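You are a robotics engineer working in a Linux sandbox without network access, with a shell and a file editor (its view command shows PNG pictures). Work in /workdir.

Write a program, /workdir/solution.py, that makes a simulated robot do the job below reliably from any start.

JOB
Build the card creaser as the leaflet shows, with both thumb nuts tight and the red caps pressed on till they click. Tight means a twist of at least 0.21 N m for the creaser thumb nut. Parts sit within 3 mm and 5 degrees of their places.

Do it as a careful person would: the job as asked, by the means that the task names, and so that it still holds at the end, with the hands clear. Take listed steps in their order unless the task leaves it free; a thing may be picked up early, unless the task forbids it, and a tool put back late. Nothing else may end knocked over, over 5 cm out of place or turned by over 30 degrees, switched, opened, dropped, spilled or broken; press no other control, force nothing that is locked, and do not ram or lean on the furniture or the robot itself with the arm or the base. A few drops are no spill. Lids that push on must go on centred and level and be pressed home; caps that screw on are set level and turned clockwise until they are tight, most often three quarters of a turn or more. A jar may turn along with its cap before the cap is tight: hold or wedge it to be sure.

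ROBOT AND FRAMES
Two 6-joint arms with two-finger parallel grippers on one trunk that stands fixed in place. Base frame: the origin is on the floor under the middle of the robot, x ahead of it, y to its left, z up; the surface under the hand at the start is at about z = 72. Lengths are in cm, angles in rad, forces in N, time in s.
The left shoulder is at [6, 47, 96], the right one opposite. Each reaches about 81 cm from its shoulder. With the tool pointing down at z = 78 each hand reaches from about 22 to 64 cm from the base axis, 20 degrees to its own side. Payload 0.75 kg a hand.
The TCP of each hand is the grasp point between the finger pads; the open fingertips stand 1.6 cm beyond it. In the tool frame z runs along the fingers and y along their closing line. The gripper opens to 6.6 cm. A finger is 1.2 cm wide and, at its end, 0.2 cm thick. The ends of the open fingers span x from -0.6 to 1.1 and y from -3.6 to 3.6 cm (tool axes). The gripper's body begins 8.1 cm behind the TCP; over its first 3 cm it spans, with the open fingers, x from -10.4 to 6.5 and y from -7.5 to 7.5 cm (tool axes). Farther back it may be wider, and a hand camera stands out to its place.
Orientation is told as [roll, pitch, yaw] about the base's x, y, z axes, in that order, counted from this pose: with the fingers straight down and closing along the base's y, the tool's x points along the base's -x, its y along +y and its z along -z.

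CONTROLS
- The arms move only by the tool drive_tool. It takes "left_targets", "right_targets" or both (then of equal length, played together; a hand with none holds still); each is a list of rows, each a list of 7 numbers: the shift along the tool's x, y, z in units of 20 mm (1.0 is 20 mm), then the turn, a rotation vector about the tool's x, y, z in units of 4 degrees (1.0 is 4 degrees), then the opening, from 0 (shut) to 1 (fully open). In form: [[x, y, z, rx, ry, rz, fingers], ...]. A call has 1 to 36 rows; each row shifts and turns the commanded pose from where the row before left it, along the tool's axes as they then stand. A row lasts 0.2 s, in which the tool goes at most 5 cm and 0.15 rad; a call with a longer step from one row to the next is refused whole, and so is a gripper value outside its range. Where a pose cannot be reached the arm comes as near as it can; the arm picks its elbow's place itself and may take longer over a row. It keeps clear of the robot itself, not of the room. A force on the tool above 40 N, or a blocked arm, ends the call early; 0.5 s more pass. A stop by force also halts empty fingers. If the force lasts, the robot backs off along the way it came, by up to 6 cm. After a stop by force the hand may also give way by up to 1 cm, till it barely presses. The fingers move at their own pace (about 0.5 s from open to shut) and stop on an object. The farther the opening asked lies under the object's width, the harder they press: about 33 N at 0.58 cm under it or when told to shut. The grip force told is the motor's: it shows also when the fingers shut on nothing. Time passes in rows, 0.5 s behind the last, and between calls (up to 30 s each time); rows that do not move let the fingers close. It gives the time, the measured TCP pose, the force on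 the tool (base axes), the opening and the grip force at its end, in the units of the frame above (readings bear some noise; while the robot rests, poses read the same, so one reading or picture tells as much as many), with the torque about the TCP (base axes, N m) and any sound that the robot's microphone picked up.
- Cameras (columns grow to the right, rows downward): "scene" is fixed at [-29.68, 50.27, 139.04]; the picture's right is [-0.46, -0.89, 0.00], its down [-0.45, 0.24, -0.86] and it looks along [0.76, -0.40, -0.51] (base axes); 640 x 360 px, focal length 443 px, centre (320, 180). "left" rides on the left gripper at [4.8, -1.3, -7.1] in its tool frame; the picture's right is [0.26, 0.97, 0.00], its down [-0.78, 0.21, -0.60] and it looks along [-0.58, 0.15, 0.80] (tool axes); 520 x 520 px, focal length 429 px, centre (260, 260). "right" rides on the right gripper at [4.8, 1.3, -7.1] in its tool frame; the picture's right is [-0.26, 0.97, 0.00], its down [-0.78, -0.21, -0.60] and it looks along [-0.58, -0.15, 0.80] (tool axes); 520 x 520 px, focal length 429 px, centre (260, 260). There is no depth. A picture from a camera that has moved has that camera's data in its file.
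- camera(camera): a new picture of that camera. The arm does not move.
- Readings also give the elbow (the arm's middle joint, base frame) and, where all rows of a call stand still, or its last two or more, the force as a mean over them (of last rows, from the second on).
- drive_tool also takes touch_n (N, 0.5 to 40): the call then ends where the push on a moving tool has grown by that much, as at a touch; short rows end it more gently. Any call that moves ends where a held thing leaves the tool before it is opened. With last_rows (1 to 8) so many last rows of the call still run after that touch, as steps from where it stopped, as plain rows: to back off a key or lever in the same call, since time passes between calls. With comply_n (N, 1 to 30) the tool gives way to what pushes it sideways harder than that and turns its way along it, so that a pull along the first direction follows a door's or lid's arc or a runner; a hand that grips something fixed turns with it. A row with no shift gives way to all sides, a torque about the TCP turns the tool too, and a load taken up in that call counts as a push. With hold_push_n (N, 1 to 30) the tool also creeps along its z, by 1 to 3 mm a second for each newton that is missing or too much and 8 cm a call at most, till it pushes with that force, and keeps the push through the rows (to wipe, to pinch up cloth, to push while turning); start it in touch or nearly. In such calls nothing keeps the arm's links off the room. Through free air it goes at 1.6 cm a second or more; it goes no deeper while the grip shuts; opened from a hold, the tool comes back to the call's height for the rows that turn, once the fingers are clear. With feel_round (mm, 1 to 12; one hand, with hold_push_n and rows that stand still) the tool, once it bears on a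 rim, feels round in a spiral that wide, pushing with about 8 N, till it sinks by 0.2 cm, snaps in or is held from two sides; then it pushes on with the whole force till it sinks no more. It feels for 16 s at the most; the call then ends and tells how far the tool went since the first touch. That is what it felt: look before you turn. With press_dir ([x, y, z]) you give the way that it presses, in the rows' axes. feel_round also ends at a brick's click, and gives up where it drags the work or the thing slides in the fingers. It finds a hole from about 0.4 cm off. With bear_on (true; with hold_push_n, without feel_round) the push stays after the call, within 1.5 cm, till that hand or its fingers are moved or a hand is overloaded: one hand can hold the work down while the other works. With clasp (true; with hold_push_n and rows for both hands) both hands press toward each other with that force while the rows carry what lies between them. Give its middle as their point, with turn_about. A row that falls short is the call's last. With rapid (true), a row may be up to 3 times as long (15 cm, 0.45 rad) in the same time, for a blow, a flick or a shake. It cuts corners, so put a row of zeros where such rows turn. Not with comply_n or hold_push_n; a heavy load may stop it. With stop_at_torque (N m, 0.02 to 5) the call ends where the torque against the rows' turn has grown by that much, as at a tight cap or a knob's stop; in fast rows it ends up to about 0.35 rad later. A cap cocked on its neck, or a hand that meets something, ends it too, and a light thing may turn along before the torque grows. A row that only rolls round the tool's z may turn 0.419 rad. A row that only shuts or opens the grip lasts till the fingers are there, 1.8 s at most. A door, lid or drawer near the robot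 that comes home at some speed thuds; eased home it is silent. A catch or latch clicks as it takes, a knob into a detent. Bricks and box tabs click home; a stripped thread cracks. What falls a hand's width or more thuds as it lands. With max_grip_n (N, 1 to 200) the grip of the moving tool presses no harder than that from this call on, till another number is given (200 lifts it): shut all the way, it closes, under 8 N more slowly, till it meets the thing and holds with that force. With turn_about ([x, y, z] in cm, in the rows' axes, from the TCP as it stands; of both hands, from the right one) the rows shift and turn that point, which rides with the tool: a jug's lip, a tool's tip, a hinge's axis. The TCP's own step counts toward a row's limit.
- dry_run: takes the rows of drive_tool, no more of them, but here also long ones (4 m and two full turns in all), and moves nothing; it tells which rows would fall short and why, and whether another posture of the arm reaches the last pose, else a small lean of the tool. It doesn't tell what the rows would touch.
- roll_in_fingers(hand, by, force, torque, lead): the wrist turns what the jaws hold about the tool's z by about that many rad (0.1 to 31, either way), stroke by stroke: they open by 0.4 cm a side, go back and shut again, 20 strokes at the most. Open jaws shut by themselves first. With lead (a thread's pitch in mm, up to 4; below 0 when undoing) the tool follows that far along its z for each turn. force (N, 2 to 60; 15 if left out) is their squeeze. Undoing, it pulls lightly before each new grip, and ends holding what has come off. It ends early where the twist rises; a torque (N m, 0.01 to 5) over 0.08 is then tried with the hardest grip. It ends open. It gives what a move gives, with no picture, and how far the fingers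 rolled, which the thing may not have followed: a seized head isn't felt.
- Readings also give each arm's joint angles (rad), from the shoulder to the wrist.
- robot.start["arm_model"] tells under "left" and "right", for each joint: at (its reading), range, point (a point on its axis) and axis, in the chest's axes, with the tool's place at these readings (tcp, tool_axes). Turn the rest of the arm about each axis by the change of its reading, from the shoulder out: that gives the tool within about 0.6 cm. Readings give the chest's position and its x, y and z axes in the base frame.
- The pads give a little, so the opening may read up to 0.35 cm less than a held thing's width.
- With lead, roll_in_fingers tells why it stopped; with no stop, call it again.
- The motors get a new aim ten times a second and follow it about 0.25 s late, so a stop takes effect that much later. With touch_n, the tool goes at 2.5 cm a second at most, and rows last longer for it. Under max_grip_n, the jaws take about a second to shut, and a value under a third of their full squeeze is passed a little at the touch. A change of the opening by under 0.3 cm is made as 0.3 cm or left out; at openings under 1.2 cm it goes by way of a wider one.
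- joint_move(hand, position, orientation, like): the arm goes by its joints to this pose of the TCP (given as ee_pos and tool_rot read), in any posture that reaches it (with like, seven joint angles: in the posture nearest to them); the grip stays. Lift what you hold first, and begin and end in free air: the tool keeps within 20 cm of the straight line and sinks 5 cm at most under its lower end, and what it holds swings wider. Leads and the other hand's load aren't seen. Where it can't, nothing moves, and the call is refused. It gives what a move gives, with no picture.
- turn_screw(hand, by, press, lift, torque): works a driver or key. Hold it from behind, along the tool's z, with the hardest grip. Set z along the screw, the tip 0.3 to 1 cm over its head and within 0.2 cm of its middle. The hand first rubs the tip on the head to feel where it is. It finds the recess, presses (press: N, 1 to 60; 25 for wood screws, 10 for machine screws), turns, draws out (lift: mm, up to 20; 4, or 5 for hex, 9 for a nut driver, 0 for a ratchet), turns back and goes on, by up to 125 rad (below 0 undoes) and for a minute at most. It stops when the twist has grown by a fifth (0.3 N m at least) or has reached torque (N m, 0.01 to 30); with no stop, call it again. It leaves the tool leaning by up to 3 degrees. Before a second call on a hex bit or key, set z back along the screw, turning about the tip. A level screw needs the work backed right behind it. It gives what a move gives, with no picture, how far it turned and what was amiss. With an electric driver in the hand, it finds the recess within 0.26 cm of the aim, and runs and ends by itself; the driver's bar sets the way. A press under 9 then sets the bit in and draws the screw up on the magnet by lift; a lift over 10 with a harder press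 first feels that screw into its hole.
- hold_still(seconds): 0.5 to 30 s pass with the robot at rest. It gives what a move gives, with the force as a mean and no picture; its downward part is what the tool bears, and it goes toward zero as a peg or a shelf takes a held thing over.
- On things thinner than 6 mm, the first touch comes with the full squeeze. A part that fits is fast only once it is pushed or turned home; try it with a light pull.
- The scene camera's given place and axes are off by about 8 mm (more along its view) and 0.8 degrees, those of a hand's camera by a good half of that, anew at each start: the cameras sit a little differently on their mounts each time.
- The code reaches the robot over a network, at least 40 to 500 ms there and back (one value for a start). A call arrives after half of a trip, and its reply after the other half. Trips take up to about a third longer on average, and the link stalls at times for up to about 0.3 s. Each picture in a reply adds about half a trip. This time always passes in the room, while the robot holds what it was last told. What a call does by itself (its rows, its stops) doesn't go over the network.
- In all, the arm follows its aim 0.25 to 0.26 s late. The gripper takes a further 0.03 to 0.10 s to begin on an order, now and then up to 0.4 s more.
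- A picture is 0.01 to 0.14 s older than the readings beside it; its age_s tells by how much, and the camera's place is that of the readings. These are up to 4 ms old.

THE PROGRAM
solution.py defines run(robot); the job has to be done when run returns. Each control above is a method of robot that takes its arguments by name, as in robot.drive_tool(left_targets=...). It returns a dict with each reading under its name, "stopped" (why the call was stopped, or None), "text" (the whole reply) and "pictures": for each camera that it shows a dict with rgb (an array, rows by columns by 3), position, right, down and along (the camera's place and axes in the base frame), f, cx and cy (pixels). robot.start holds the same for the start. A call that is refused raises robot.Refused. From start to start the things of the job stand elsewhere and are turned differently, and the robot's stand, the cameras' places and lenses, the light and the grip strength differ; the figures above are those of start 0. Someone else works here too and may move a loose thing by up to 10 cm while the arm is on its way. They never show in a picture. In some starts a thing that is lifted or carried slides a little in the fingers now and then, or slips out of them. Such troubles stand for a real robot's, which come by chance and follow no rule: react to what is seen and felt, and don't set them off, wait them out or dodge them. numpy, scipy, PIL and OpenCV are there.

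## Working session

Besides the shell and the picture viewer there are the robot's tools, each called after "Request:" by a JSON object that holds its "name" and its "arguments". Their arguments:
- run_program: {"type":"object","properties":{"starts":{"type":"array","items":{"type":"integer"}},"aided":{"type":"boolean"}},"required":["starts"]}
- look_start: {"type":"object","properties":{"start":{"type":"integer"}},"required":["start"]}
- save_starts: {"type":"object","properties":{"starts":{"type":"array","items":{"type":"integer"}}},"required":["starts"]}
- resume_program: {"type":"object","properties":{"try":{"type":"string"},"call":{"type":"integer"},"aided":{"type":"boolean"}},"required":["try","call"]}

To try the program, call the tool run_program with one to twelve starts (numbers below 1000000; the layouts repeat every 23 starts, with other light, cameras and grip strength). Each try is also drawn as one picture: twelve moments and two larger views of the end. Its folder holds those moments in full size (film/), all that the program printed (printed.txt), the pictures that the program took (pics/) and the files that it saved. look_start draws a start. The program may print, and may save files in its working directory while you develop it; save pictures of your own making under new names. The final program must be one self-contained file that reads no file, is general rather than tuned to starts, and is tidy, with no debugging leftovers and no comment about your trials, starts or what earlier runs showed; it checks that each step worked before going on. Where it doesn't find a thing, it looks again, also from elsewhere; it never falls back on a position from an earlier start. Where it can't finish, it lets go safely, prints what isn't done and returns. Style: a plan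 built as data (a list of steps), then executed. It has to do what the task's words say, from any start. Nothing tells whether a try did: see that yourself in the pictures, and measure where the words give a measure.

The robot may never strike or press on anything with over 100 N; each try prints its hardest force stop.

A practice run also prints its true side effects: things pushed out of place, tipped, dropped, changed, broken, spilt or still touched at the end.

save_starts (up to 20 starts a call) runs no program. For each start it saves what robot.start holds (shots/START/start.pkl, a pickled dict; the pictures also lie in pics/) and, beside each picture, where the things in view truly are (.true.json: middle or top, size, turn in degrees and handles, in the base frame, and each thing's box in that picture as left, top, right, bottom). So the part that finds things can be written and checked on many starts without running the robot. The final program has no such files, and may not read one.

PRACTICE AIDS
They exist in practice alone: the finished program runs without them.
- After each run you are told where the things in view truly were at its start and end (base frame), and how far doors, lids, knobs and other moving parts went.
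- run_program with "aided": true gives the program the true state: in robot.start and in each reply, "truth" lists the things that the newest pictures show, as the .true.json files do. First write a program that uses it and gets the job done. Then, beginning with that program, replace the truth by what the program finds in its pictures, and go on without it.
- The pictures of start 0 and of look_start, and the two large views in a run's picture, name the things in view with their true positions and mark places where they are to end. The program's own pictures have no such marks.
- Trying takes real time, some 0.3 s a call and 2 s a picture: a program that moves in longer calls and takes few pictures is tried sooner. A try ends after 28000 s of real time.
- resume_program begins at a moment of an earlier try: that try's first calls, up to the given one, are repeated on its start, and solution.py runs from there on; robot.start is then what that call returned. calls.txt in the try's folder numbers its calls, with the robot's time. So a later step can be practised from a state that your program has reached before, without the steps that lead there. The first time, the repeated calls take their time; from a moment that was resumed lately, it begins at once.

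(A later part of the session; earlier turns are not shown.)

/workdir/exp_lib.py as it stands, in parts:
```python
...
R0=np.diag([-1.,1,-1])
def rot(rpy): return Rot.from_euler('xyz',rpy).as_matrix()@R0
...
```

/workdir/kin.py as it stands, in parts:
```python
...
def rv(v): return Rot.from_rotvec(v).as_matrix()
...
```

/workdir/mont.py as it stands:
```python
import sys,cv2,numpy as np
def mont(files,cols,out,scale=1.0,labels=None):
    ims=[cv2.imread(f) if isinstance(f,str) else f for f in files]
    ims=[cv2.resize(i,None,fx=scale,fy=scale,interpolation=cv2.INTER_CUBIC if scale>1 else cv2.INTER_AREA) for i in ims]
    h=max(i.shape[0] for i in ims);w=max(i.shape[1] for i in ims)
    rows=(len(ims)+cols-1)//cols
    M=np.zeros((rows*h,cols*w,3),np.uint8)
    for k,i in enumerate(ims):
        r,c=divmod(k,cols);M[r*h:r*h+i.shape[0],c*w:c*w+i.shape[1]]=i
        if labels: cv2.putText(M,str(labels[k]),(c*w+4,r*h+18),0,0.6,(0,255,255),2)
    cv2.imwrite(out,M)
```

View /workdir/v/a.png

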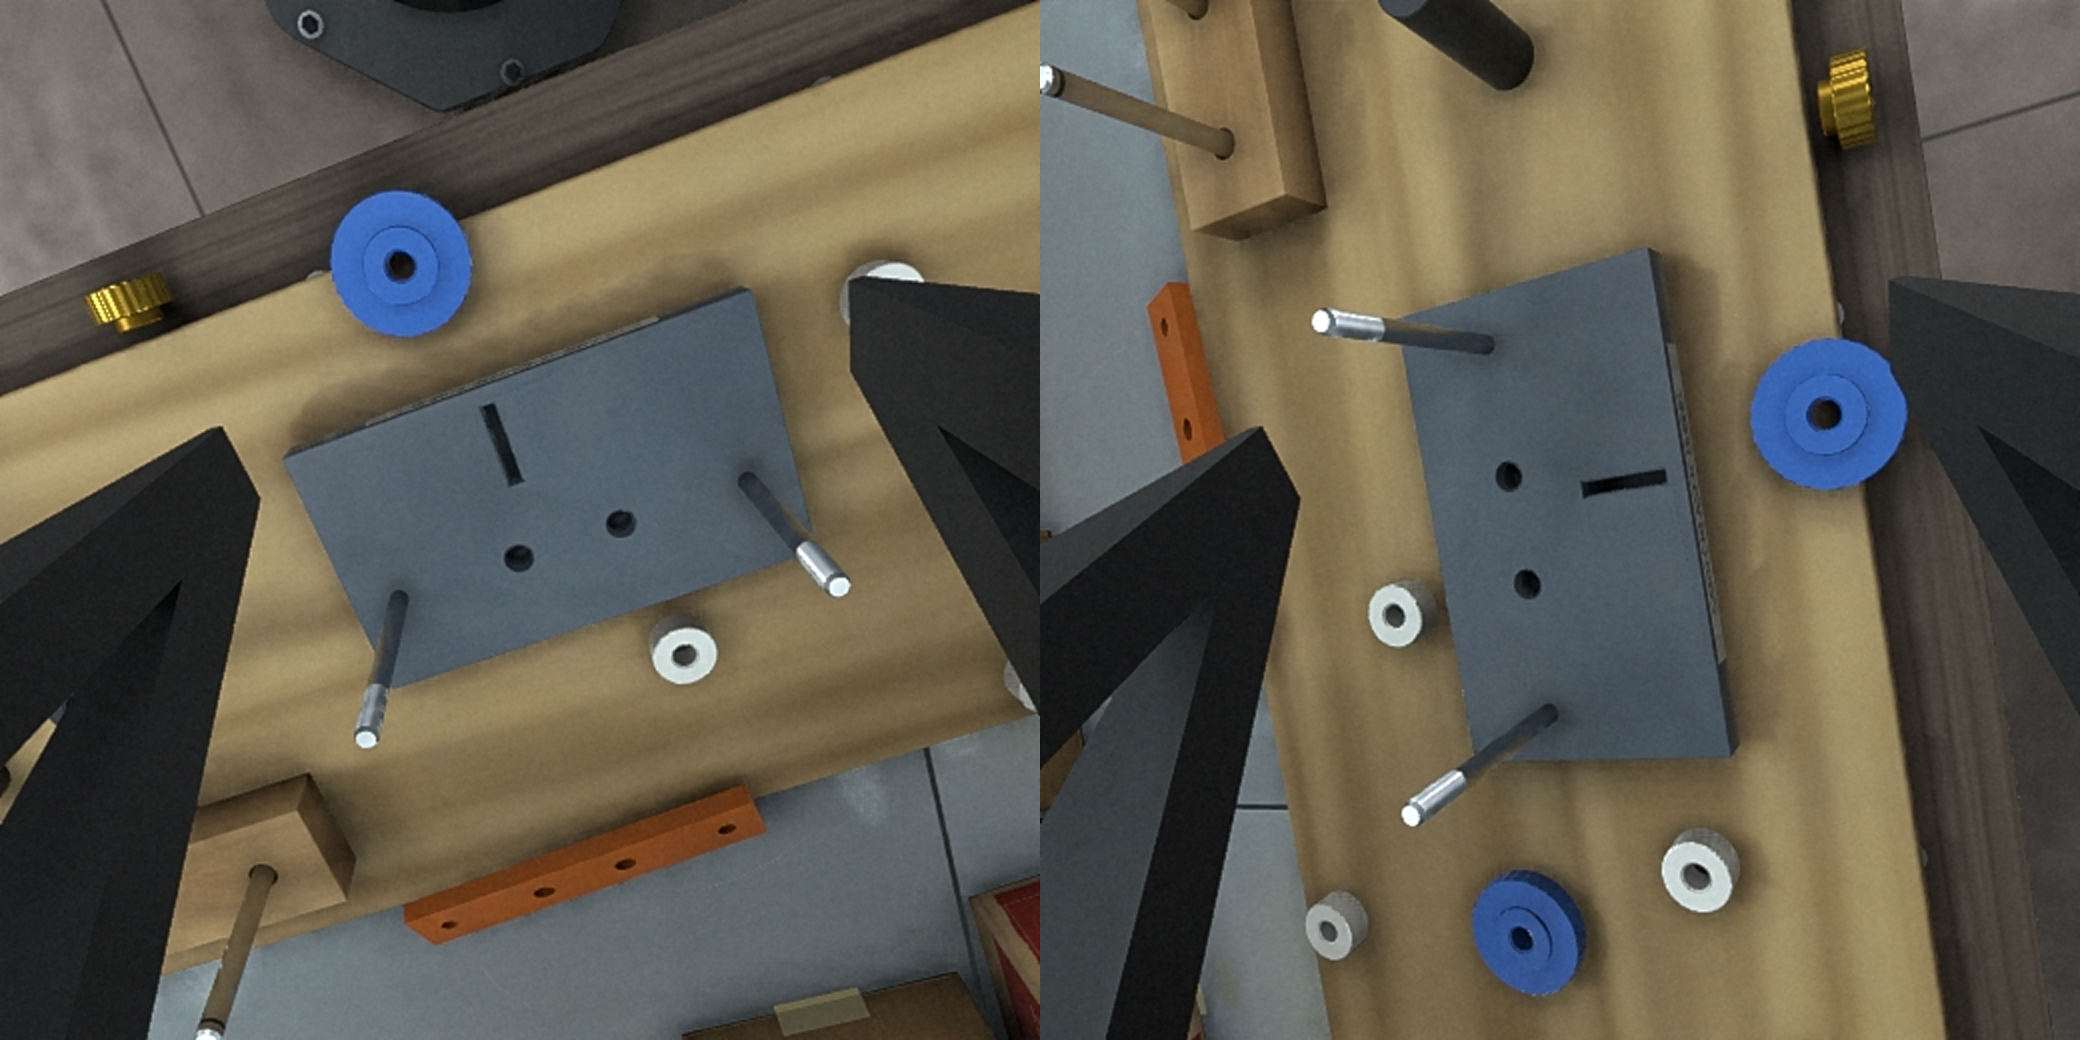

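```bash
cd /workdir; cat > fit0.py <<'E'
import numpy as np,cv2,pickle
from kin import *
def unit(v): return v/np.linalg.norm(v,axis=-1,keepdims=True)
class View:
    def __init__(s,p):
        s.rgb=p['rgb'];s.f=p['f'];s.c=np.array([p['cx'],p['cy']])-0.5
        s.R=Rot.from_matrix(np.array([p['right'],p['down'],p['along']]).T).as_matrix();s.t=np.array(p['position'],float)
        s.img=cv2.GaussianBlur(s.rgb.astype(np.float32),(0,0),0.6); s.ok=np.ones(s.rgb.shape[:2],np.uint8)
    def px(s,P,R=None,t=None,f=None):
        v=(P-(s.t if t is None else t))@(s.R if R is None else R)
        return v[...,:2]/v[...,2:]*(f or s.f)+s.c
    def ray(s,uv):
        uv=np.array(uv,float);return unit(np.concatenate([(uv-s.c)/s.f,np.ones(uv.shape[:-1]+(1,))],-1)@s.R.T)
def circle(c,r,n):
    a=np.linspace(0,2*np.pi,n,endpoint=False);u=np.c_[np.cos(a),np.sin(a),0*a]
    return np.array(c)+r*u,np.c_[-u[:,1],u[:,0],0*a]
def line(a,b,n):
    a=np.array(a,float);b=np.array(b,float);return a+((np.arange(n)+0.5)/n)[:,None]*(b-a),np.tile(unit(b-a),(n,1))
def flanks(c,r,z0,z1,eye,n):
    d=np.array(eye[:2])-c;D=np.linalg.norm(d);out=[]
    for sg in (1,-1):
        a=np.arctan2(d[1],d[0])+sg*np.arccos(min(1,r/D));p=np.array(c)+r*np.array([np.cos(a),np.sin(a)])
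        out.append(line([*p,z0],[*p,z1],n))
    return out
def hidden(P,eye,cyls=(),boxes=(),eps=0.03):
    d=eye-P;out=np.zeros(len(P),bool);d=np.where(np.abs(d)<1e-9,1e-9,d)
    for lo,hi in boxes:
        a=(np.array(lo)+eps-P)/d;b=(np.array(hi)-eps-P)/d
        out|=np.maximum(np.minimum(a,b).max(1),0)<np.minimum(np.maximum(a,b).min(1),1)
    for x,y,r,z0,z1 in cyls:
        o=P[:,:2]-[x,y];A=(d[:,:2]**2).sum(1);B=(o*d[:,:2]).sum(1);q=B*B-A*((o*o).sum(1)-(r-eps)**2);sq=np.sqrt(np.maximum(q,0))
        a=(z0+eps-P[:,2])/d[:,2];b=(z1-eps-P[:,2])/d[:,2]
        out|=(q>0)&(np.maximum(np.maximum((-B-sq)/A,np.minimum(a,b)),0)<np.minimum(np.minimum((-B+sq)/A,np.maximum(a,b)),1))
    return out
def search(v,uv,tn,sig):
    L=int(2*sig+3);s=np.arange(-L,L+1);n=np.c_[tn[:,1],-tn[:,0]]
    prof=0
    for k in (-1.5,0,1.5):
        X=(uv[:,None]+s[None,:,None]*n[:,None]+k*tn[:,None]).astype(np.float32)
        prof=prof+cv2.remap(v.img,X[...,0],X[...,1],cv2.INTER_LINEAR,borderMode=cv2.BORDER_REPLICATE)/3
    g=np.linalg.norm(prof[:,2:]-prof[:,:-2],axis=2);s=s[1:-1]
    pk=(g[:,1:-1]>=g[:,:-2])&(g[:,1:-1]>g[:,2:]);m=g[:,1:-1]
    sc=pk*m/(m+25)*np.exp(-0.5*(s[1:-1]/sig)**2);k=sc.argmax(1);i=np.arange(len(uv))
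    a,b,c=g[i,k],g[i,k+1],g[i,k+2]
    off=s[k+1]+np.clip(0.5*(a-c)/np.minimum(a-2*b+c,-1e-6),-1,1)
    return off,n,np.where((b>8)&(sc[i,k]>0),b/(b+25),0)
def base_edges(g,eye):
    xf,xb,hw,hh,hp,H,T,s0,s1,sw,rh,rp,rt=g
    E=[];C=[(xf,-hw),(xf,hw),(xb,hw),(xb,-hw)];S=[(s0,-sw),(s0,sw),(s1,sw),(s1,-sw)]
    for k in range(4):
        E.append(line([*C[k],0],[*C[k-1],0],30 if k%2 else 20)); E.append(line([*S[k],0],[*S[k-1],0],3 if k%2 else 10))
        if k==1: E.append(line([*C[k],-T],[*C[k-1],-T],15))
    for y in (-1,1):
        E.append(circle([0,y*hh,0],rh,16));E.append(circle([0,y*hp,H],rt,14));E+=flanks([0,y*hp],rp,0.5,H-0.3,eye,20)
    P=np.vstack([e[0] for e in E]);Tn=np.vstack([e[1] for e in E])
    return P,Tn,~hidden(P,eye,[(0,hp,rp,0,H-0.15),(0,-hp,rp,0,H-0.15)],[([xf,-hw,-T],[xb,hw,0])])
def gauss_newton(fun,x,w,scale,iters=4):
    x=np.array(x,float)
    for _ in range(iters):
        r=fun(x);J=np.stack([(fun(x+1e-5*e)-r)/1e-5 for e in np.eye(len(x))],1)
        W=w/(1+(r/scale)**2)**2
        x-=np.linalg.solve(J.T@(J*W[:,None])+1e-6*np.eye(len(x)),J.T@(W*r))
    return x
def match(v,P,Tn,vis,sig):
    uv=v.px(P);tn=unit(v.px(P+0.01*Tn)-uv);h,w=v.ok.shape
    ins=vis&(uv[:,0]>2)&(uv[:,1]>2)&(uv[:,0]<w-3)&(uv[:,1]<h-3)&((P-v.t)@v.R[:,2]>1)
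    ui=np.clip(uv,0,[w-1,h-1]).astype(int);ins&=v.ok[ui[:,1],ui[:,0]]>0
    off,n,wt=search(v,uv,tn,sig)
    return uv+off[:,None]*n,n,wt*ins,ins,off
def fit_cam(v,B,g,sigs=(10,8,6,4,3,2,1.5,1.5)):
    for sig in sigs:
        P,Tn,vis=base_edges(g,v.t-B);P=P+B
        tg,n,w,ins,off=match(v,P,Tn,vis,sig)
        x=gauss_newton(lambda x:((v.px(P,rv(x[:3])@v.R,v.t+x[3:])-tg)*n).sum(1),np.zeros(6),w,sig,3)
        v.R=rv(x[:3])@v.R;v.t=v.t+x[3:]
    return ((np.abs(off)<1)&(w>0)).sum()/max(1,ins.sum()),ins.sum()
def draw(v,P,vis=None,z=2,im=None,col=(0,255,0)):
    if im is None: im=cv2.resize(v.rgb[...,::-1],None,fx=z,fy=z,interpolation=cv2.INTER_CUBIC)
    for u in (v.px(P if vis is None else P[vis])+0.5)*z-0.5:
        if np.abs(u).max()<1e4: cv2.circle(im,(int(round(u[0]*8)),int(round(u[1]*8))),8,col,-1,cv2.LINE_AA,3)
    return im
def load(run):
    L=pickle.load(open(f'runs/{run}/log.pkl','rb'));out=[];last=L[0][3];prev=last
    for k,h,c,r in L:
        if k=='cam':
            v=View(r['pictures'][h]);v.h=h;v.read=last;v.prev=prev;v.R0=v.R.copy();v.t0=v.t.copy();out.append(v)
        else: prev=last;last=r
    return L[0][3],out
G=np.array([-7.2,3.7,9.7,2.24,7.5,10.4,1.7,-6.4,-3.0,0.3,0.6,0.4,0.3])
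def finger_mask(vs):
    m=np.max([cv2.GaussianBlur(v.rgb,(0,0),2).max(2) for v in vs],0)<95
    return (cv2.dilate(m.astype(np.uint8),np.ones((9,9)))==0).astype(np.uint8)
def coarse(v,B,g):
    f=v.img+4;blue=((f[...,2]/f[...,0]>0.85)&(f[...,2]/f[...,0]<1.8)).astype(np.float32)*v.ok
    xf,xb,hw=g[:3];C=np.array([(xf,-hw,0),(xf,hw,0),(xb,hw,0),(xb,-hw,0)])+B
    T=np.zeros((520,520),np.float32);cv2.fillPoly(T,[v.px(C).astype(np.int32)],1);T=T-0.7*(cv2.dilate(T,np.ones((41,41)))-T)
    r=cv2.matchTemplate(cv2.copyMakeBorder((blue*2-1)*v.ok,80,80,80,80,0).astype(np.float32),T,cv2.TM_CCORR)
    d=np.array(cv2.minMaxLoc(r)[3])-80;u=v.px(C.mean(0));a=v.ray(u+d);b=v.ray(u)
    v.R=rv(np.cross(a,b))@v.R
E
cat > t1.py <<'E'
from fit0 import *
from mont import mont
np.set_printoptions(precision=3,suppress=True,linewidth=200)
ALL=[]
for run in ['005_start0','005_start3','005_start5']:
    st,vs=load(run);t=st['truth'][0]['centre'];B=np.array([t[0]-10.2,t[1]+18.4,74.9])
    for h in ('right','left'):
        V=[v for v in vs if v.h==h];m=finger_mask(V);q=[]
        for v in V:
            v.ok=m;v.B=B;v.run=run;coarse(v,B,G);v.q,v.n=fit_cam(v,B,G);q.append(v.q);ALL.append(v)
        print(run,h,V[0].f,np.round(q,2))
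pickle.dump(ALL,open('all.pkl','wb'))
ims=[]
for v in ALL[::23]:
    P,T,vis=base_edges(G,v.t-v.B);ims.append(draw(v,P+v.B,vis,1))
mont(ims,3,'v/a.png')
E
time python3 t1.py
```

```text
005_start0 right 429.0 [0.68 0.68 0.69 0.55 0.67 0.66 0.59 0.6  0.72 0.73 0.67 0.64 0.61 0.4  0.51 0.67 0.58 0.6  0.63 0.72 0.74 0.72]
005_start0 left 429.0 [0.68 0.77 0.72 0.72 0.64 0.61 0.57 0.68 0.72 0.55 0.62 0.59 0.62 0.66 0.65 0.61 0.72 0.54 0.63 0.8  0.6  0.62]
005_start3 right 429.0 [0.72 0.7  0.67 0.61 0.64 0.65 0.64 0.65 0.75 0.75 0.78 0.49 0.62 0.69 0.73 0.72 0.76 0.67 0.77 0.74 0.67 0.65]
005_start3 left 429.0 [0.7  0.48 0.57 0.74 0.71 0.72 0.73 0.62 0.65 0.68 0.46 0.59 0.76 0.67 0.71 0.79 0.61 0.65 0.66 0.71 0.68 0.74]
005_start5 right 429.0 [0.61 0.61 0.71 0.58 0.73 0.55 0.44 0.46 0.38 0.48 0.76 0.7  0.77 0.65 0.58 0.46 0.7  0.72 0.65 0.73 0.57 0.73]
005_start5 left 429.0 [0.7  0.64 0.63 0.66 0.66 0.56 0.65 0.61 0.55 0.62 0.62 0.7  0.65 0.63 0.65 0.64 0.74 0.61 0.63 0.72 0.66 0.59]
real	0m5.497s
user	0m4.309s
sys	0m1.401s
```

View /workdir/v/a.png

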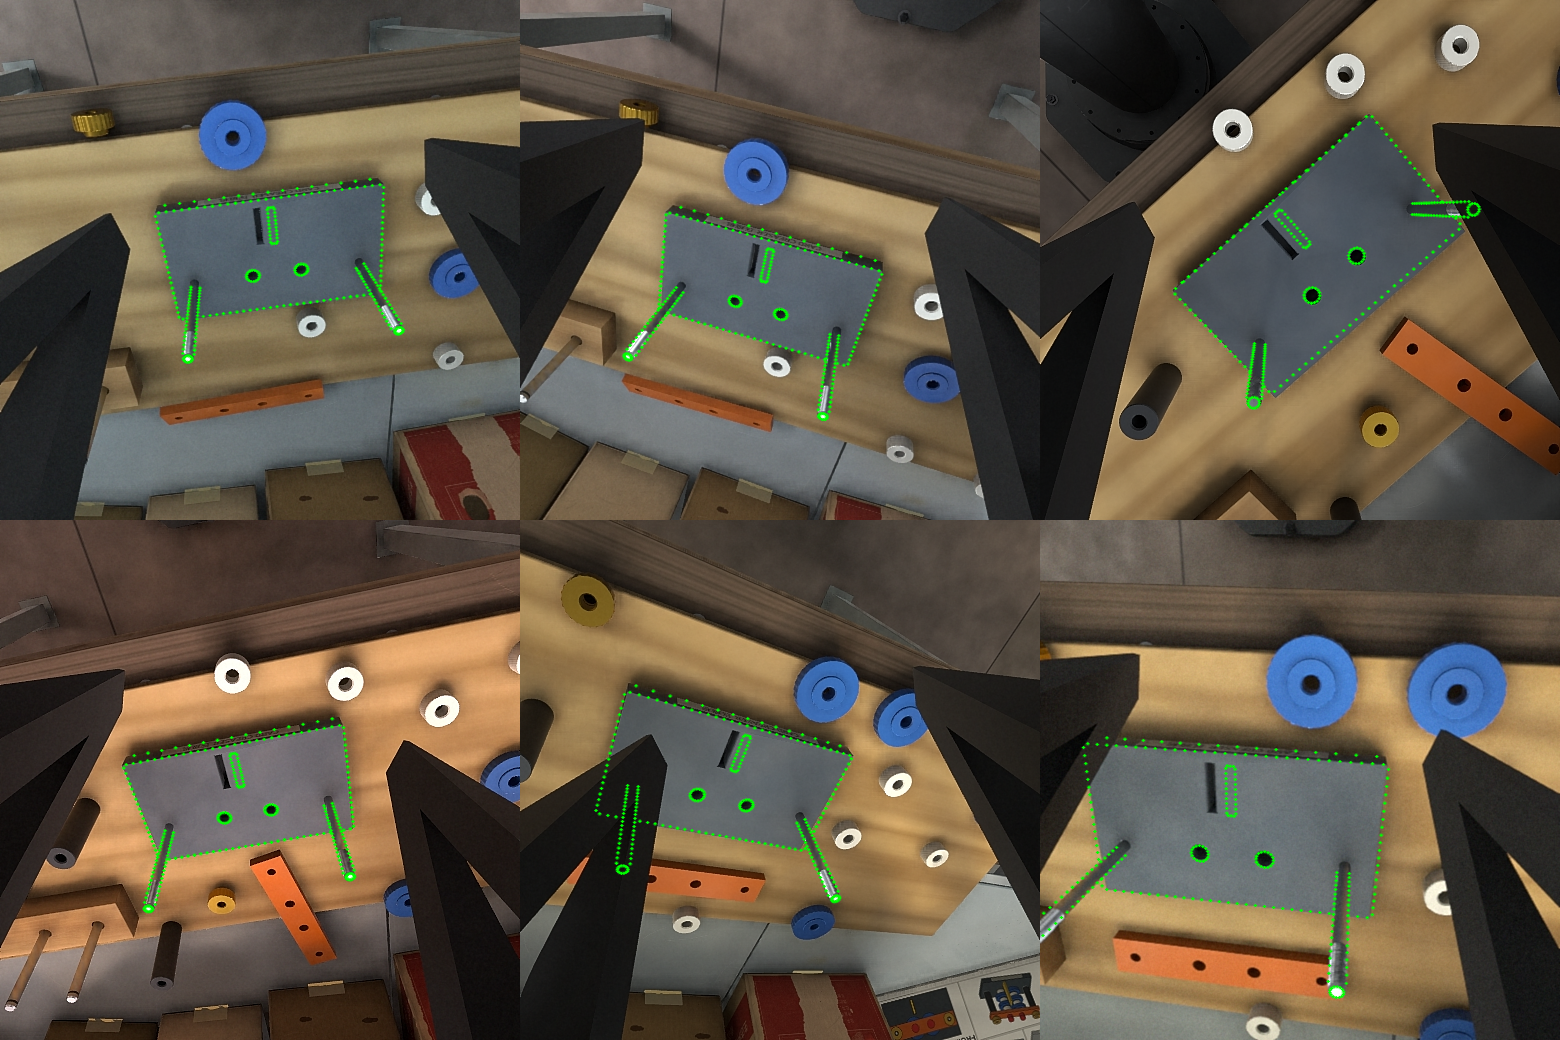

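```bash
cd /workdir; sed -i 's/xf,xb,hw,hh,hp,H,T,s0,s1,sw,rh,rp,rt=g/xf,xb,hw,hh,hp,H,T,s0,s1,sw,rh,rp,rt,sy=g/; s/S=\[(s0,-sw),(s0,sw),(s1,sw),(s1,-sw)\]/S=[(s0,sy-sw),(s0,sy+sw),(s1,sy+sw),(s1,sy-sw)]/; s/0.6,0.4,0.3\])/0.6,0.4,0.3,-1.3])/' fit0.py
cat > t2.py <<'E'
from fit0 import *
from mont import mont
np.set_printoptions(precision=3,suppress=True,linewidth=200)
ALL=pickle.load(open('all.pkl','rb'));g=G.copy()
for it in range(6):
    H=np.zeros((16,16));b=np.zeros(16);qs=[];rr=[]
    for v in ALL:
        v.q,v.n=fit_cam(v,v.B,g,(4,3,2,1.5,1.5));qs.append(v.q)
        if v.q<0.6: continue
        P,T,vis=base_edges(g,v.t-v.B);tg,n,w,ins,off=match(v,P+v.B,T,vis,3 if it<3 else 1.5)
        def f(x):
            u=v.px(base_edges(g+x[6:20],v.t-v.B)[0]+v.B,rv(x[:3])@v.R,v.t+x[3:6],v.f*(1+x[20]))-v.c
            return ((u*(1+x[21]*(u*u).sum(1,keepdims=True)/v.f**2)+v.c-tg)*n).sum(1)
        r=f(np.zeros(22));J=np.stack([(f(1e-5*e)-r)/1e-5 for e in np.eye(22)],1);W=w/(1+(r/(2 if it<3 else 0.8))**2)**2
        A=J.T@(J*W[:,None]);c=J.T@(W*r);K=A[6:,:6]@np.linalg.inv(A[:6,:6]);H+=A[6:,6:]-K@A[:6,6:];b+=c[6:]-K@c[:6];rr+=list(r[w>0])
    H[4,4]+=1e12;d=-np.linalg.solve(H,b)
    H[14,14]+=1e15;H[15,15]+=1e15;g+=-np.linalg.solve(H,b)[:14]
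    print(g,'f,k1',d[14:],np.mean(qs),np.median(np.abs(rr)))
pickle.dump(ALL,open('all.pkl','wb'))
E
time python3 t2.py
```

```text
[-7.168  3.875  9.565  2.213  7.5   10.06   1.58  -6.475 -3.049  0.296  0.579  0.384  0.291 -1.223] f,k1 [0.003 0.006] 0.7063890761327546 0.5213816761970691
[-7.176  3.927  9.499  2.205  7.5    9.895  1.527 -6.492 -3.063  0.296  0.579  0.382  0.292 -1.207] f,k1 [-0.001  0.   ] 0.8982614641025256 0.25489355623722587
[-7.181  3.94   9.484  2.202  7.5    9.859  1.524 -6.496 -3.065  0.295  0.579  0.382  0.294 -1.205] f,k1 [-0.001  0.002] 0.9463174290825646 0.13713560253382362
[-7.18   3.94   9.479  2.201  7.5    9.849  1.535 -6.495 -3.064  0.296  0.579  0.385  0.295 -1.205] f,k1 [-0.     0.001] 0.9491126385726976 0.1261368989944277
[-7.18   3.941  9.478  2.201  7.5    9.846  1.543 -6.495 -3.064  0.296  0.579  0.387  0.295 -1.205] f,k1 [-0.     0.001] 0.9479520420543152 0.12152671813966134
[-7.179  3.941  9.477  2.201  7.5    9.845  1.548 -6.495 -3.064  0.296  0.579  0.387  0.295 -1.205] f,k1 [-0.     0.001] 0.9472351162601621 0.12069793045521404
real	0m14.074s
user	0m13.676s
sys	0m0.564s
```

```bash
cd /workdir; sed -i 's/^G=np.array.*/G=np.array([-7.18,3.94,9.48,2.2,7.5,9.85,1.55,-6.495,-3.064,0.296,0.579,0.387,0.295,-1.205])/' fit0.py
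cat > t3.py <<'E'
from fit0 import *
from scipy.optimize import least_squares
np.set_printoptions(precision=2,suppress=True,linewidth=200)
ALL=pickle.load(open('all.pkl','rb'))
def grav(K,q):
    p,R,P,A=K.fk(q,True)
    ms=[(1,(P[1]+P[2])/2,0.8),(2,(P[2]+P[3])/2,0.35),(3,(P[3]+P[4])/2,0.4),(4,(P[4]+P[5])/2,0.12),(5,p+R@[-1.0,0,-11],0.8)]
    return np.array([sum(A[i]@np.cross((c-P[i])/100,[0,0,-9.81*m]) for k,c,m in ms if k>=i) for i in range(6)])
D={}
for run in ['005_start0','005_start3','005_start5']:
    st=pickle.load(open(f'runs/{run}/log.pkl','rb'))[0][3]
    for h in ('right','left'):
        K=Kin(st,h);V=[v for v in ALL if v.run==run and v.h==h and v.q>0.8]
        for v in V:
            v.p=np.array(v.read[h+'_ee_pos']);v.Rt=rot(v.read[h+'_tool_rot']);v.qq=K.ik(v.p,v.Rt,np.array(v.read[h+'_joint angles'])[IDX])
            v.dq=np.sign(v.qq-np.array(v.prev[h+'_joint angles'])[IDX]);v.tau=grav(K,v.qq)
        Rm=Rot.from_matrix([v.Rt.T@v.R0 for v in V]).mean().as_matrix();tm=np.mean([v.Rt.T@(v.t0-v.p) for v in V],0)
        D[run,h]=(K,V,Rm,tm)
        def res(x,mode):
            o=[]
            for v in V:
                q=v.qq+x[:6]+(x[15:21]*v.tau if mode>0 else 0)+(x[21:27]*v.dq if mode==2 else 0)+(x[21:27]*np.tanh(v.tau/0.05) if mode==3 else 0)
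                p,R=K.fk(q);Rc=R@rv(x[6:9])@Rm;tc=p+R@(tm+x[9:12])
                Q=rv([0,0,x[14]]);Rv=Q@v.R;tv=Q@(v.t-v.B)+v.B+[x[12],x[13],-0.1]
                b=v.B+[x[12],x[13],-0.1]
                o+=list(Rc.T@(b-tc)-Rv.T@(b-tv))+list(np.degrees(lg(Rc@Rv.T))/3)
            return np.r_[o,x[:6]*0.3,x[6:9]*3,x[9:12]*0.1,x[14]*3,x[15:]*0.5]
        for mode in (0,1,2,3):
            r=least_squares(res,np.zeros(27),args=(mode,));e=r.fun[:6*len(V)].reshape(-1,6).std(0)*[10,10,10,3,3,3];x=r.x
            print(run[4:],h,mode,'rms',e,'off',np.degrees(x[:6]),'cam',np.degrees(x[6:9]),x[9:12],'B',x[12:14],np.degrees(x[14:15]),'\n      g',np.degrees(x[15:21]),'bl',np.degrees(x[21:27]))
print(np.array([v.tau for v in V]))
pickle.dump(D,open('D.pkl','wb'))
E
time python3 t3.py
```

```text
start0 right 0 rms [0.47 0.35 0.18 0.11 0.1  0.07] off [ 1.01  0.43 -0.11 -4.36 -1.06  3.31] cam [ 0.39 -0.14  0.06] [-0.21 -0.14  0.86] B [ 0.26 -0.38] [-0.01] 
      g [0. 0. 0. 0. 0. 0.] bl [0. 0. 0. 0. 0. 0.]
start0 right 1 rms [0.46 0.33 0.2  0.11 0.08 0.07] off [ 0.99  0.84  0.1  -4.34 -1.14  3.29] cam [ 0.41 -0.18  0.06] [-0.19 -0.14  0.76] B [ 0.31 -0.32] [-0.01] 
      g [ 0.   -0.02 -0.08 -0.32 -0.17 -4.42] bl [0. 0. 0. 0. 0. 0.]
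start0 right 2 rms [0.4  0.33 0.21 0.1  0.07 0.08] off [ 1.03  0.98 -0.02 -4.36 -1.1   3.33] cam [ 0.4  -0.18  0.06] [-0.19 -0.15  0.75] B [ 0.32 -0.27] [-0.01] 
      g [ 0.   -0.03 -0.09 -0.35 -0.41 -2.54] bl [-0.02  0.02  0.02 -0.   -0.02  0.01]
start0 right 3 rms [0.45 0.33 0.21 0.11 0.08 0.08] off [ 0.98  0.62  0.08 -4.33 -1.16  3.29] cam [ 0.42 -0.18  0.06] [-0.19 -0.14  0.75] B [ 0.31 -0.32] [-0.01] 
      g [-0.   -0.03 -0.08 -0.16 -0.26 -0.28] bl [ 0.    0.22  0.03 -0.03  0.01 -0.26]
start0 left 0 rms [0.24 0.38 0.21 0.07 0.08 0.05] off [ 0.2   0.27  0.16 -0.82  0.28  2.42] cam [0.37 0.04 0.05] [-0.42 -0.13  0.16] B [-0.48  0.15] [0.] 
      g [0. 0. 0. 0. 0. 0.] bl [0. 0. 0. 0. 0. 0.]
start0 left 1 rms [0.23 0.37 0.21 0.07 0.08 0.05] off [ 0.21  0.4   0.59 -0.82  0.26  2.43] cam [0.35 0.04 0.05] [-0.42 -0.14  0.14] B [-0.48  0.13] [0.] 
      g [ 0.   -0.01 -0.11 -0.1  -0.03  0.59] bl [0. 0. 0. 0. 0. 0.]
start0 left 2 rms [0.22 0.34 0.21 0.07 0.08 0.05] off [ 0.19  0.4   0.32 -0.82  0.3   2.41] cam [0.35 0.04 0.05] [-0.42 -0.13  0.13] B [-0.46  0.13] [0.] 
      g [-0.   -0.   -0.07 -0.01  0.01  0.66] bl [0.   0.02 0.04 0.02 0.01 0.01]
start0 left 3 rms [0.24 0.37 0.21 0.07 0.08 0.05] off [ 0.2   0.29  0.33 -0.82  0.27  2.42] cam [0.35 0.04 0.05] [-0.42 -0.14  0.14] B [-0.48  0.13] [0.] 
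      g [-0.   -0.01 -0.08 -0.12 -0.29 -0.15] bl [-0.    0.1   0.12  0.01  0.04  0.06]
start3 right 0 rms [0.9  0.82 0.5  0.15 0.18 0.15] off [-0.01 -0.18  0.2  -0.68  0.08 -2.77] cam [-0.11  0.47 -0.11] [-0.55  0.12  0.53] B [-0.16 -0.24] [0.] 
      g [0. 0. 0. 0. 0. 0.] bl [0. 0. 0. 0. 0. 0.]
start3 right 1 rms [0.7  0.83 0.53 0.12 0.11 0.14] off [-0.04  0.87  0.13 -0.65 -0.22 -2.77] cam [-0.05  0.42 -0.12] [-0.49  0.18  0.14] B [-0.07 -0.05] [0.] 
      g [  0.    -0.05  -0.06  -1.01  -0.2  -10.25] bl [0. 0. 0. 0. 0. 0.]
start3 right 2 rms [0.51 0.71 0.47 0.11 0.1  0.12] off [ 0.    0.9  -0.32 -0.63 -0.17 -2.75] cam [-0.07  0.4  -0.12] [-0.43  0.18  0.12] B [-0.12 -0.04] [0.] 
      g [-0.   -0.04  0.02 -0.46 -0.32 -6.06] bl [-0.04  0.01  0.03  0.08  0.01  0.08]
start3 right 3 rms [0.64 0.82 0.52 0.12 0.1  0.15] off [-0.02  0.62  0.36 -0.63 -0.29 -2.75] cam [-0.03  0.43 -0.12] [-0.48  0.17  0.12] B [-0.08 -0.04] [0.] 
      g [ 0.   -0.05 -0.14 -0.45  1.86 -0.38] bl [-0.    0.22  0.13 -0.1  -0.2  -0.59]
start3 left 0 rms [2.68 1.44 1.51 0.34 0.25 0.14] off [ 1.07  0.06  0.29 -2.78 -4.74  2.65] cam [ 0.32 -0.12 -0.02] [ 0.34 -0.11 -0.06] B [1.27 0.09] [0.01] 
      g [0. 0. 0. 0. 0. 0.] bl [0. 0. 0. 0. 0. 0.]
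start3 left 1 rms [2.44 1.5  1.47 0.35 0.26 0.15] off [ 1.07 -0.37 -1.66 -2.79 -4.85  2.62] cam [ 0.34 -0.15 -0.04] [ 0.37 -0.06  0.03] B [1.19 0.29] [0.01] 
      g [-0.    0.    0.63  0.84 -1.67 -1.55] bl [0. 0. 0. 0. 0. 0.]
start3 left 2 rms [2.27 1.16 1.53 0.36 0.23 0.2 ] off [ 1.06 -0.01 -1.35 -2.85 -5.15  2.61] cam [ 0.41 -0.17 -0.04] [ 0.41 -0.06 -0.15] B [1.2  0.31] [0.01] 
      g [-0.   -0.03  0.61  0.8  -2.3  -3.28] bl [-0.05 -0.07 -0.18  0.1  -0.02 -0.14]
start3 left 3 rms [2.43 1.52 1.46 0.34 0.26 0.15] off [ 1.07 -0.26 -1.23 -2.81 -4.84  2.62] cam [ 0.36 -0.16 -0.04] [ 0.37 -0.06  0.02] B [1.19 0.29] [0.01] 
      g [-0.    0.    0.63  0.42 -0.5  -0.2 ] bl [ 0.   -0.09 -0.44  0.07 -0.13 -0.1 ]
start5 right 0 rms [ 5.18 21.11  6.24  1.89  1.31  1.19] off [-3.38 -9.8  15.02  4.66 -9.53 -6.62] cam [ 2.38  0.94 -0.47] [0.97 1.54 0.24] B [-0.72 -3.16] [0.04] 
      g [0. 0. 0. 0. 0. 0.] bl [0. 0. 0. 0. 0. 0.]
start5 right 1 rms [ 5.04 19.09  5.82  1.85  1.31  0.58] off [ -1.99 -14.45 -56.57   3.28  -7.05  -5.18] cam [ 1.1   0.7  -0.29] [1.08 1.05 0.87] B [-0.97 -2.88] [0.03] 
      g [ -0.     0.56  17.25   7.23 -20.47 -75.12] bl [0. 0. 0. 0. 0. 0.]
start5 right 2 rms [ 4.82 14.32  6.56  1.44  0.89  0.76] off [ -0.96 -16.41 -70.57   2.59  -5.46  -4.29] cam [ 0.46  0.34 -0.28] [1.05 1.03 0.28] B [-0.93 -1.52] [0.01] 
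      g [  0.     1.09  19.8    4.05 -33.62 -46.82] bl [-0.16 -0.58  0.05 -0.22 -1.38 -0.95]
start5 right 3 rms [ 5.8  18.6   5.87  1.66  1.15  0.67] off [ -1.67  -4.63 -37.25   2.74  -6.86  -4.94] cam [ 0.44  0.38 -0.15] [ 0.96  0.58 -0.5 ] B [ 0.28 -1.75] [0.02] 
      g [ -0.     0.11  14.64  -6.33 -39.95   3.67] bl [ -0.    -1.67 -13.41   1.44   2.75  -5.1 ]
start5 left 0 rms [0.29 0.32 0.24 0.08 0.06 0.07] off [ 0.54  0.37 -0.2  -1.26  1.87  2.39] cam [-0.03  0.17 -0.08] [-0.08  0.2   0.24] B [-1.01  0.03] [0.01] 
      g [0. 0. 0. 0. 0. 0.] bl [0. 0. 0. 0. 0. 0.]
start5 left 1 rms [0.24 0.25 0.23 0.07 0.06 0.06] off [ 0.51  0.51 -0.45 -1.26  2.07  2.36] cam [-0.02  0.17 -0.08] [-0.09  0.2   0.32] B [-0.97  0.03] [0.01] 
      g [ 0.   -0.01  0.    0.24  0.39  0.17] bl [0. 0. 0. 0. 0. 0.]
start5 left 2 rms [0.21 0.25 0.22 0.07 0.06 0.05] off [ 0.52  0.48 -0.4  -1.27  2.03  2.37] cam [-0.02  0.18 -0.08] [-0.11  0.2   0.31] B [-0.96  0.02] [0.01] 
      g [-0.   -0.01  0.    0.08  0.39  0.07] bl [ 0.01  0.    0.   -0.03  0.01 -0.03]
start5 left 3 rms [0.22 0.23 0.23 0.08 0.06 0.06] off [ 0.51  0.39 -0.35 -1.27  2.07  2.36] cam [-0.01  0.17 -0.08] [-0.09  0.2   0.31] B [-0.96  0.02] [0.01] 
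      g [ 0.   -0.01  0.    0.32  1.    0.05] bl [-0.    0.14 -0.13 -0.02 -0.08  0.03]
[[ 0.    7.14  4.06  0.06  0.16  0.01]
 [ 0.    8.94  3.88  0.15 -0.14 -0.01]
 [ 0.    8.68  3.9   0.04 -0.1   0.  ]
 [ 0.    9.32  3.81 -0.01 -0.09 -0.01]
 [ 0.    8.44  3.87 -0.03 -0.16  0.01]
 [ 0.    7.73  3.85 -0.18  0.01  0.02]
 [ 0.    8.27  4.18 -0.07  0.16  0.02]
 [ 0.    9.2   3.82 -0.   -0.18  0.01]
 [ 0.    9.    4.09 -0.05  0.08  0.01]
 [ 0.    7.31  3.9   0.    0.03 -0.  ]
 [ 0.    7.13  3.87 -0.14 -0.    0.01]
 [ 0.    8.98  3.89  0.15 -0.14 -0.02]
 [ 0.    8.96  3.87  0.09 -0.15 -0.01]
 [ 0.    5.64  4.    0.08  0.12 -0.01]
 [ 0.    7.55  3.92  0.22 -0.06 -0.02]
 [ 0.    8.01  3.89 -0.22 -0.13  0.02]
 [ 0.    7.38  3.93  0.07 -0.07 -0.01]
 [ 0.    9.15  4.04 -0.21  0.01  0.01]
 [ 0.    7.96  3.94 -0.06 -0.08  0.01]
 [ 0.    7.    4.04 -0.12  0.06  0.01]
 [ 0.    7.05  3.93 -0.09  0.03  0.  ]
 [ 0.    8.27  4.01 -0.15  0.01  0.01]]
real	0m10.380s
user	0m9.731s
sys	0m0.835s
```

```bash
cd /workdir; cat > t4.py <<'E'
from fit0 import *
from scipy.optimize import least_squares
np.set_printoptions(precision=2,suppress=True,linewidth=200)
D=pickle.load(open('D.pkl','rb'))
for key in [('005_start3','left'),('005_start5','right'),('005_start3','right')]:
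    K,V,Rm,tm=D[key]
    def res(x):
        o=[]
        for v in V:
            q=v.qq+x[:6]
            p,R=K.fk(q);Rc=R@rv(x[6:9])@Rm;tc=p+R@(tm+x[9:12])
            Q=rv([0,0,x[14]]);Rv=Q@v.R;tv=Q@(v.t-v.B)+v.B+[x[12],x[13],-0.1]
            b=v.B+[x[12],x[13],-0.1]
            o+=list(Rc.T@(b-tc)-Rv.T@(b-tv))+list(np.degrees(lg(Rc@Rv.T))/3)
        return np.r_[o,x[:6]*0.3,x[6:9]*3,x[9:12]*0.1,x[14]*3]
    r=least_squares(res,np.zeros(15),loss='cauchy',f_scale=0.1);e=r.fun[:6*len(V)].reshape(-1,6)*[10,10,10,3,3,3];x=r.x
    print(key,np.degrees(x[:9]),x[9:14])
    for v,ee in zip(V,e):
        if np.abs(ee[:3]).max()>0.9: print(ee,round(v.q,2),v.n,v.qq,v.tau[3:],v.read[v.h+'_contact_force'])
E
python3 t4.py
```

```text
('005_start3', 'left') [ 1.04  0.74 -0.73 -2.68 -4.35  2.58  0.17 -0.2  -0.02] [ 0.31 -0.09 -0.08  1.45 -0.15]
[ 1.43 -0.01  0.14 -0.2   0.07 -0.05] 0.92 277 [1.03 0.44 1.17 0.09 1.69 0.55] [-0.03 -0.05  0.  ] [2.9, -6.1, 0.3]
[ 0.31 -1.22  0.76  0.02 -0.07  0.01] 0.97 276 [1.   0.5  1.14 0.22 1.32 1.32] [-0.09  0.15  0.02] [-0.3, -1.5, 2.3]
[-1.56 -2.48 -0.72 -0.07 -0.54 -0.16] 0.97 211 [ 1.16  0.41  1.41 -0.14  1.44  0.34] [ 0.12 -0.02 -0.01] [-1.3, 4.5, -0.6]
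[-1.26 -2.54  1.46 -0.26 -0.26  0.1 ] 0.98 278 [ 1.02  0.82  0.42 -0.23  2.15 -0.55] [ 0.11 -0.12 -0.  ] [-0.8, 0.7, -0.1]
[-1.62 -0.26  0.34 -0.07 -0.31  0.07] 0.92 278 [ 0.83  0.62  0.99 -0.09  1.82 -0.62] [ 0.02 -0.15  0.01] [5.1, -5.4, 0.4]
[-1.06 -0.34 -0.37  0.07  0.    0.01] 0.97 273 [1.09 0.74 0.75 0.07 1.68 1.21] [0.02 0.01 0.  ] [-3.1, 7.8, -2.2]
[-14.2    3.29  -7.4    1.68   0.97   0.14] 0.92 274 [1.13 0.96 0.38 0.07 1.81 1.45] [0.02 0.01 0.  ] [-2.5, 5.6, 0.1]
('005_start5', 'right') [ 0.38  0.85 -1.1   1.14 -3.55 -3.3  -0.77 -0.02  0.02] [ 0.67 -0.05 -1.07  0.7   0.81]
[-2.75 26.53 -6.65 -2.95  1.18  0.21] 0.96 277 [ 1.06  1.    0.42 -0.24  1.82 -0.23] [ 0.17  0.   -0.02] [-2.9, -4.2, -0.7]
[ -3.54 -42.98   9.07   3.69  -1.8   -0.02] 0.95 188 [ 1.11  0.74  0.86 -0.14  1.62  0.02] [ 0.11  0.02 -0.01] [3.6, 5.9, -0.5]
[-6.18 25.77 -7.85 -2.2   2.21  0.07] 0.97 265 [ 0.74  0.94  0.51  0.08  1.78 -0.76] [-0.11 -0.01  0.01] [-6.9, -6.0, -1.0]
[ -1.76  41.98 -11.04  -3.57   2.32   0.16] 0.97 269 [ 0.92  1.01  0.26 -0.06  2.   -0.32] [ 0.02 -0.03 -0.  ] [-1.3, -1.0, 0.0]
[  8.45 -23.51   7.04   1.59  -1.58   0.15] 0.94 231 [ 0.84  0.82  0.55 -0.01  1.85 -0.71] [-0.04 -0.    0.  ] [-0.1, -0.8, -2.6]
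[ -0.37  50.05 -14.39  -3.8    3.44  -0.14] 0.95 277 [ 0.83  0.95  0.35  0.09  1.98 -0.35] [-0.09 -0.03  0.01] [4.9, 4.7, 0.5]
[-15.74 -64.28   9.22   4.71  -2.42  -0.09] 0.97 220 [ 1.09  0.62  1.02 -0.12  1.51  0.22] [ 0.11  0.07 -0.01] [0.1, 1.0, 0.0]
('005_start3', 'right') [ 0.01 -0.21  0.23 -0.72  0.07 -2.81 -0.13  0.5  -0.09] [-0.56  0.09  0.52 -0.14 -0.25]
[-1.64 -0.23 -0.79  0.01  0.    0.  ] 0.98 276 [ 0.8   0.35  1.56  0.28  1.19 -0.12] [-0.18  0.1   0.02] [4.5, 4.1, -0.1]
[ 0.02  1.47  0.5   0.   -0.12 -0.  ] 0.96 251 [0.82 1.01 0.42 0.55 1.72 1.25] [-0.33  0.03  0.01] [-6.9, -7.5, -0.4]
[ 0.84 -1.26 -0.33 -0.04  0.09  0.01] 0.96 279 [ 1.3   0.64  0.98 -0.11  1.54  1.03] [ 0.15  0.02 -0.01] [-2.3, -8.7, -1.5]
[ 1.02  0.65  0.32 -0.06  0.01 -0.15] 1.0 207 [ 1.01  0.63  0.95  0.04  1.77 -0.08] [-0.03 -0.09  0.  ] [-4.1, -6.2, -2.3]
[-1.41  0.12  0.01  0.18  0.36  0.16] 0.95 279 [ 1.3   0.76  0.67 -0.12  1.88  0.84] [ 0.15 -0.08 -0.02] [-2.3, -10.2, -2.9]
[ 0.   -1.49  0.   -0.17 -0.19  0.03] 0.97 277 [1.01 0.47 1.28 0.25 1.28 0.81] [-0.12  0.13  0.02] [3.7, 8.2, 0.8]
[ 1.36  1.23 -0.53 -0.25  0.01  0.03] 0.98 250 [0.99 0.62 0.93 0.18 1.71 0.36] [-0.11 -0.01  0.01] [-5.0, -6.6, -1.7]
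[ 2.19 -0.35 -1.07 -0.29 -0.21 -0.07] 0.99 278 [0.9  0.65 0.79 0.32 1.75 0.57] [-0.2   0.03  0.02] [-5.8, -5.9, -2.7]
[-0.37 -1.62  1.2   0.12 -0.01  0.32] 0.96 276 [ 1.17  0.58  1.05 -0.06  1.58  0.8 ] [ 0.1   0.   -0.01] [-1.8, -4.5, -0.6]
[ 1.72 -1.01 -0.11 -0.31 -0.22 -0.12] 0.98 266 [0.95 0.42 1.32 0.18 1.38 0.3 ] [-0.1   0.09  0.01] [4.4, 7.1, 0.8]
```

```bash
cd /workdir; cat > t5.py <<'E'
from fit0 import *
np.set_printoptions(precision=2,suppress=True,linewidth=200)
D=pickle.load(open('D.pkl','rb'))
for key in [('005_start5','right'),('005_start3','right')]:
    K,V,Rm,tm=D[key]
    for v in V:
        print(v.Rt.T@(v.t0-v.p)-tm,np.degrees(lg(v.Rt.T@v.R0@Rm.T)),'| true-read',v.t-v.t0,np.degrees(lg(v.R0.T@v.R)),v.read['clock'],round(v.q,2),v.read['stopped'])
E
python3 t5.py | head -32
```

```text
[-0.05 -0.   -0.03] [-0.02 -0.12  0.02] | true-read [-0.65 -0.5   0.5 ] [-3.32  3.71 -1.11] 5.0 0.97 None
[-0.12  0.    0.13] [ 0.19 -0.2  -0.04] | true-read [-0.65  0.03  1.92] [-6.36  3.57 -0.52] 7.8 0.96 None
[ 0.18 -0.01 -0.21] [-0.1  -0.04  0.  ] | true-read [-1.32 -1.16 -1.31] [ 0.76  3.57 -2.07] 10.5 0.95 None
[-0.01  0.04 -0.1 ] [ 0.01 -0.23 -0.09] | true-read [ 0.07 -0.21  1.56] [-6.15  0.77 -3.98] 12.6 0.97 None
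[-0.02  0.02 -0.04] [ 0.06 -0.12  0.24] | true-read [-0.84 -0.36  0.63] [-2.35  5.08 -0.68] 18.6 0.93 None
[-0.    0.   -0.03] [0.03 0.03 0.02] | true-read [-1.04 -0.17  0.94] [-1.22  5.46  0.06] 30.5 0.97 None
[-0.03 -0.02 -0.02] [ 0.01 -0.09 -0.03] | true-read [-1.03 -0.27  0.78] [-1.78  5.34 -0.17] 31.9 0.94 None
[-0.01 -0.01 -0.01] [ 0.09 -0.04 -0.07] | true-read [-0.71 -0.28  0.54] [-3.4   3.89 -1.13] 35.3 0.98 None
[-0.03 -0.02 -0.04] [-0.01 -0.05 -0.01] | true-read [-1.13 -0.2   0.8 ] [-1.6   5.4  -0.21] 38.2 0.96 None
[-0.05  0.01  0.29] [-0.14  0.55 -0.14] | true-read [-0.23  0.13  2.64] [-8.49  3.13 -1.76] 40.7 0.97 None
[0.07 0.06 0.08] [-0.18  0.2  -0.12] | true-read [-0.52 -0.63 -0.5 ] [-1.99  2.75 -2.07] 42.9 0.94 None
[-0.04  0.   -0.01] [0.07 0.05 0.12] | true-read [-1.15 -0.1   0.87] [-1.65  5.39 -0.22] 46.3 0.95 None
[ 0.01 -0.   -0.02] [-0.02  0.03 -0.08] | true-read [-0.59 -0.09  0.61] [-3.87  2.72 -1.86] 49.1 0.97 None
[ 0.01  0.02 -0.04] [ 0.02 -0.01  0.07] | true-read [-0.81 -0.08  0.64] [-3.22  4.04 -0.95] 50.9 0.96 None
[ 0.07  0.04 -0.03] [ 0.03 -0.01 -0.02] | true-read [-0.52 -0.03  0.62] [-3.92  2.55 -1.95] 53.8 0.94 None
[-0.02  0.02 -0.05] [-0.03 -0.03  0.03] | true-read [-0.79 -0.3   0.67] [-2.78  4.42 -0.67] 58.0 0.96 None
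[-0.11 -0.07  0.38] [-0.16  0.34 -0.02] | true-read [-0.15 -0.16  3.1 ] [-9.09  2.97 -3.21] 63.3 0.95 None
[ 0.14 -0.08 -0.23] [ 0.14 -0.25  0.13] | true-read [-2.08 -2.15 -2.12] [ 2.31  3.33 -2.4 ] 65.8 0.97 None
[ 0.04  0.04 -0.07] [-0.01  0.01 -0.04] | true-read [ 0.69  0.18 -0.5 ] [-0.04  1.35 -2.49] 4.2 0.96 None
[-0.07  0.02  0.01] [-0.06 -0.19  0.35] | true-read [ 0.63  0.01 -0.47] [-0.18  1.71 -2.44] 7.0 0.97 None
[ 0.04 -0.07 -0.02] [-0.07  0.2  -0.05] | true-read [ 0.52  0.03 -0.71] [-0.17  1.56 -2.17] 10.3 0.98 None
[0.04 0.   0.04] [ 0.05  0.03 -0.01] | true-read [ 0.6   0.29 -0.35] [ 0.51  1.35 -2.91] 15.0 0.98 None
[ 0.02 -0.02 -0.01] [-0.01 -0.03 -0.1 ] | true-read [ 0.57  0.02 -0.68] [-0.05  1.39 -2.25] 19.0 0.96 None
[0.02 0.02 0.05] [-0.03  0.09 -0.04] | true-read [ 0.49  0.41 -0.38] [ 0.67  1.11 -2.64] 27.2 0.97 None
[-0.03  0.01 -0.  ] [0.05 0.01 0.06] | true-read [ 0.67  0.16 -0.44] [-0.23  1.58 -2.51] 30.7 0.96 None
[ 0.02 -0.01 -0.08] [-0.04 -0.02 -0.39] | true-read [ 0.45  0.44 -0.55] [ 0.45  0.88 -2.47] 34.0 1.0 None
[-0.03 -0.03  0.03] [ 0.31 -0.09  0.23] | true-read [ 0.63  0.21 -0.46] [-0.15  1.28 -2.38] 37.6 0.95 None
[0.05 0.01 0.05] [-0.13  0.14  0.04] | true-read [ 0.65  0.1  -0.49] [-0.02  1.53 -2.69] 41.5 0.97 None
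[-0.   -0.04 -0.01] [ 0.13 -0.04 -0.08] | true-read [ 0.52  0.43 -0.45] [ 0.26  1.15 -2.79] 45.1 0.98 None
[-0.08 -0.   -0.03] [-0.19 -0.11 -0.02] | true-read [ 0.4   0.44 -0.36] [ 0.96  1.38 -2.69] 48.2 0.97 None
[-0.1  -0.02 -0.03] [ 0.22 -0.04  0.27] | true-read [ 0.6   0.39 -0.44] [ 0.    1.11 -2.56] 52.9 0.97 None
[-0.01  0.01 -0.1 ] [-0.19 -0.14 -0.06] | true-read [ 0.57  0.32 -0.5 ] [ 0.17  1.13 -2.59] 58.4 0.98 None
```

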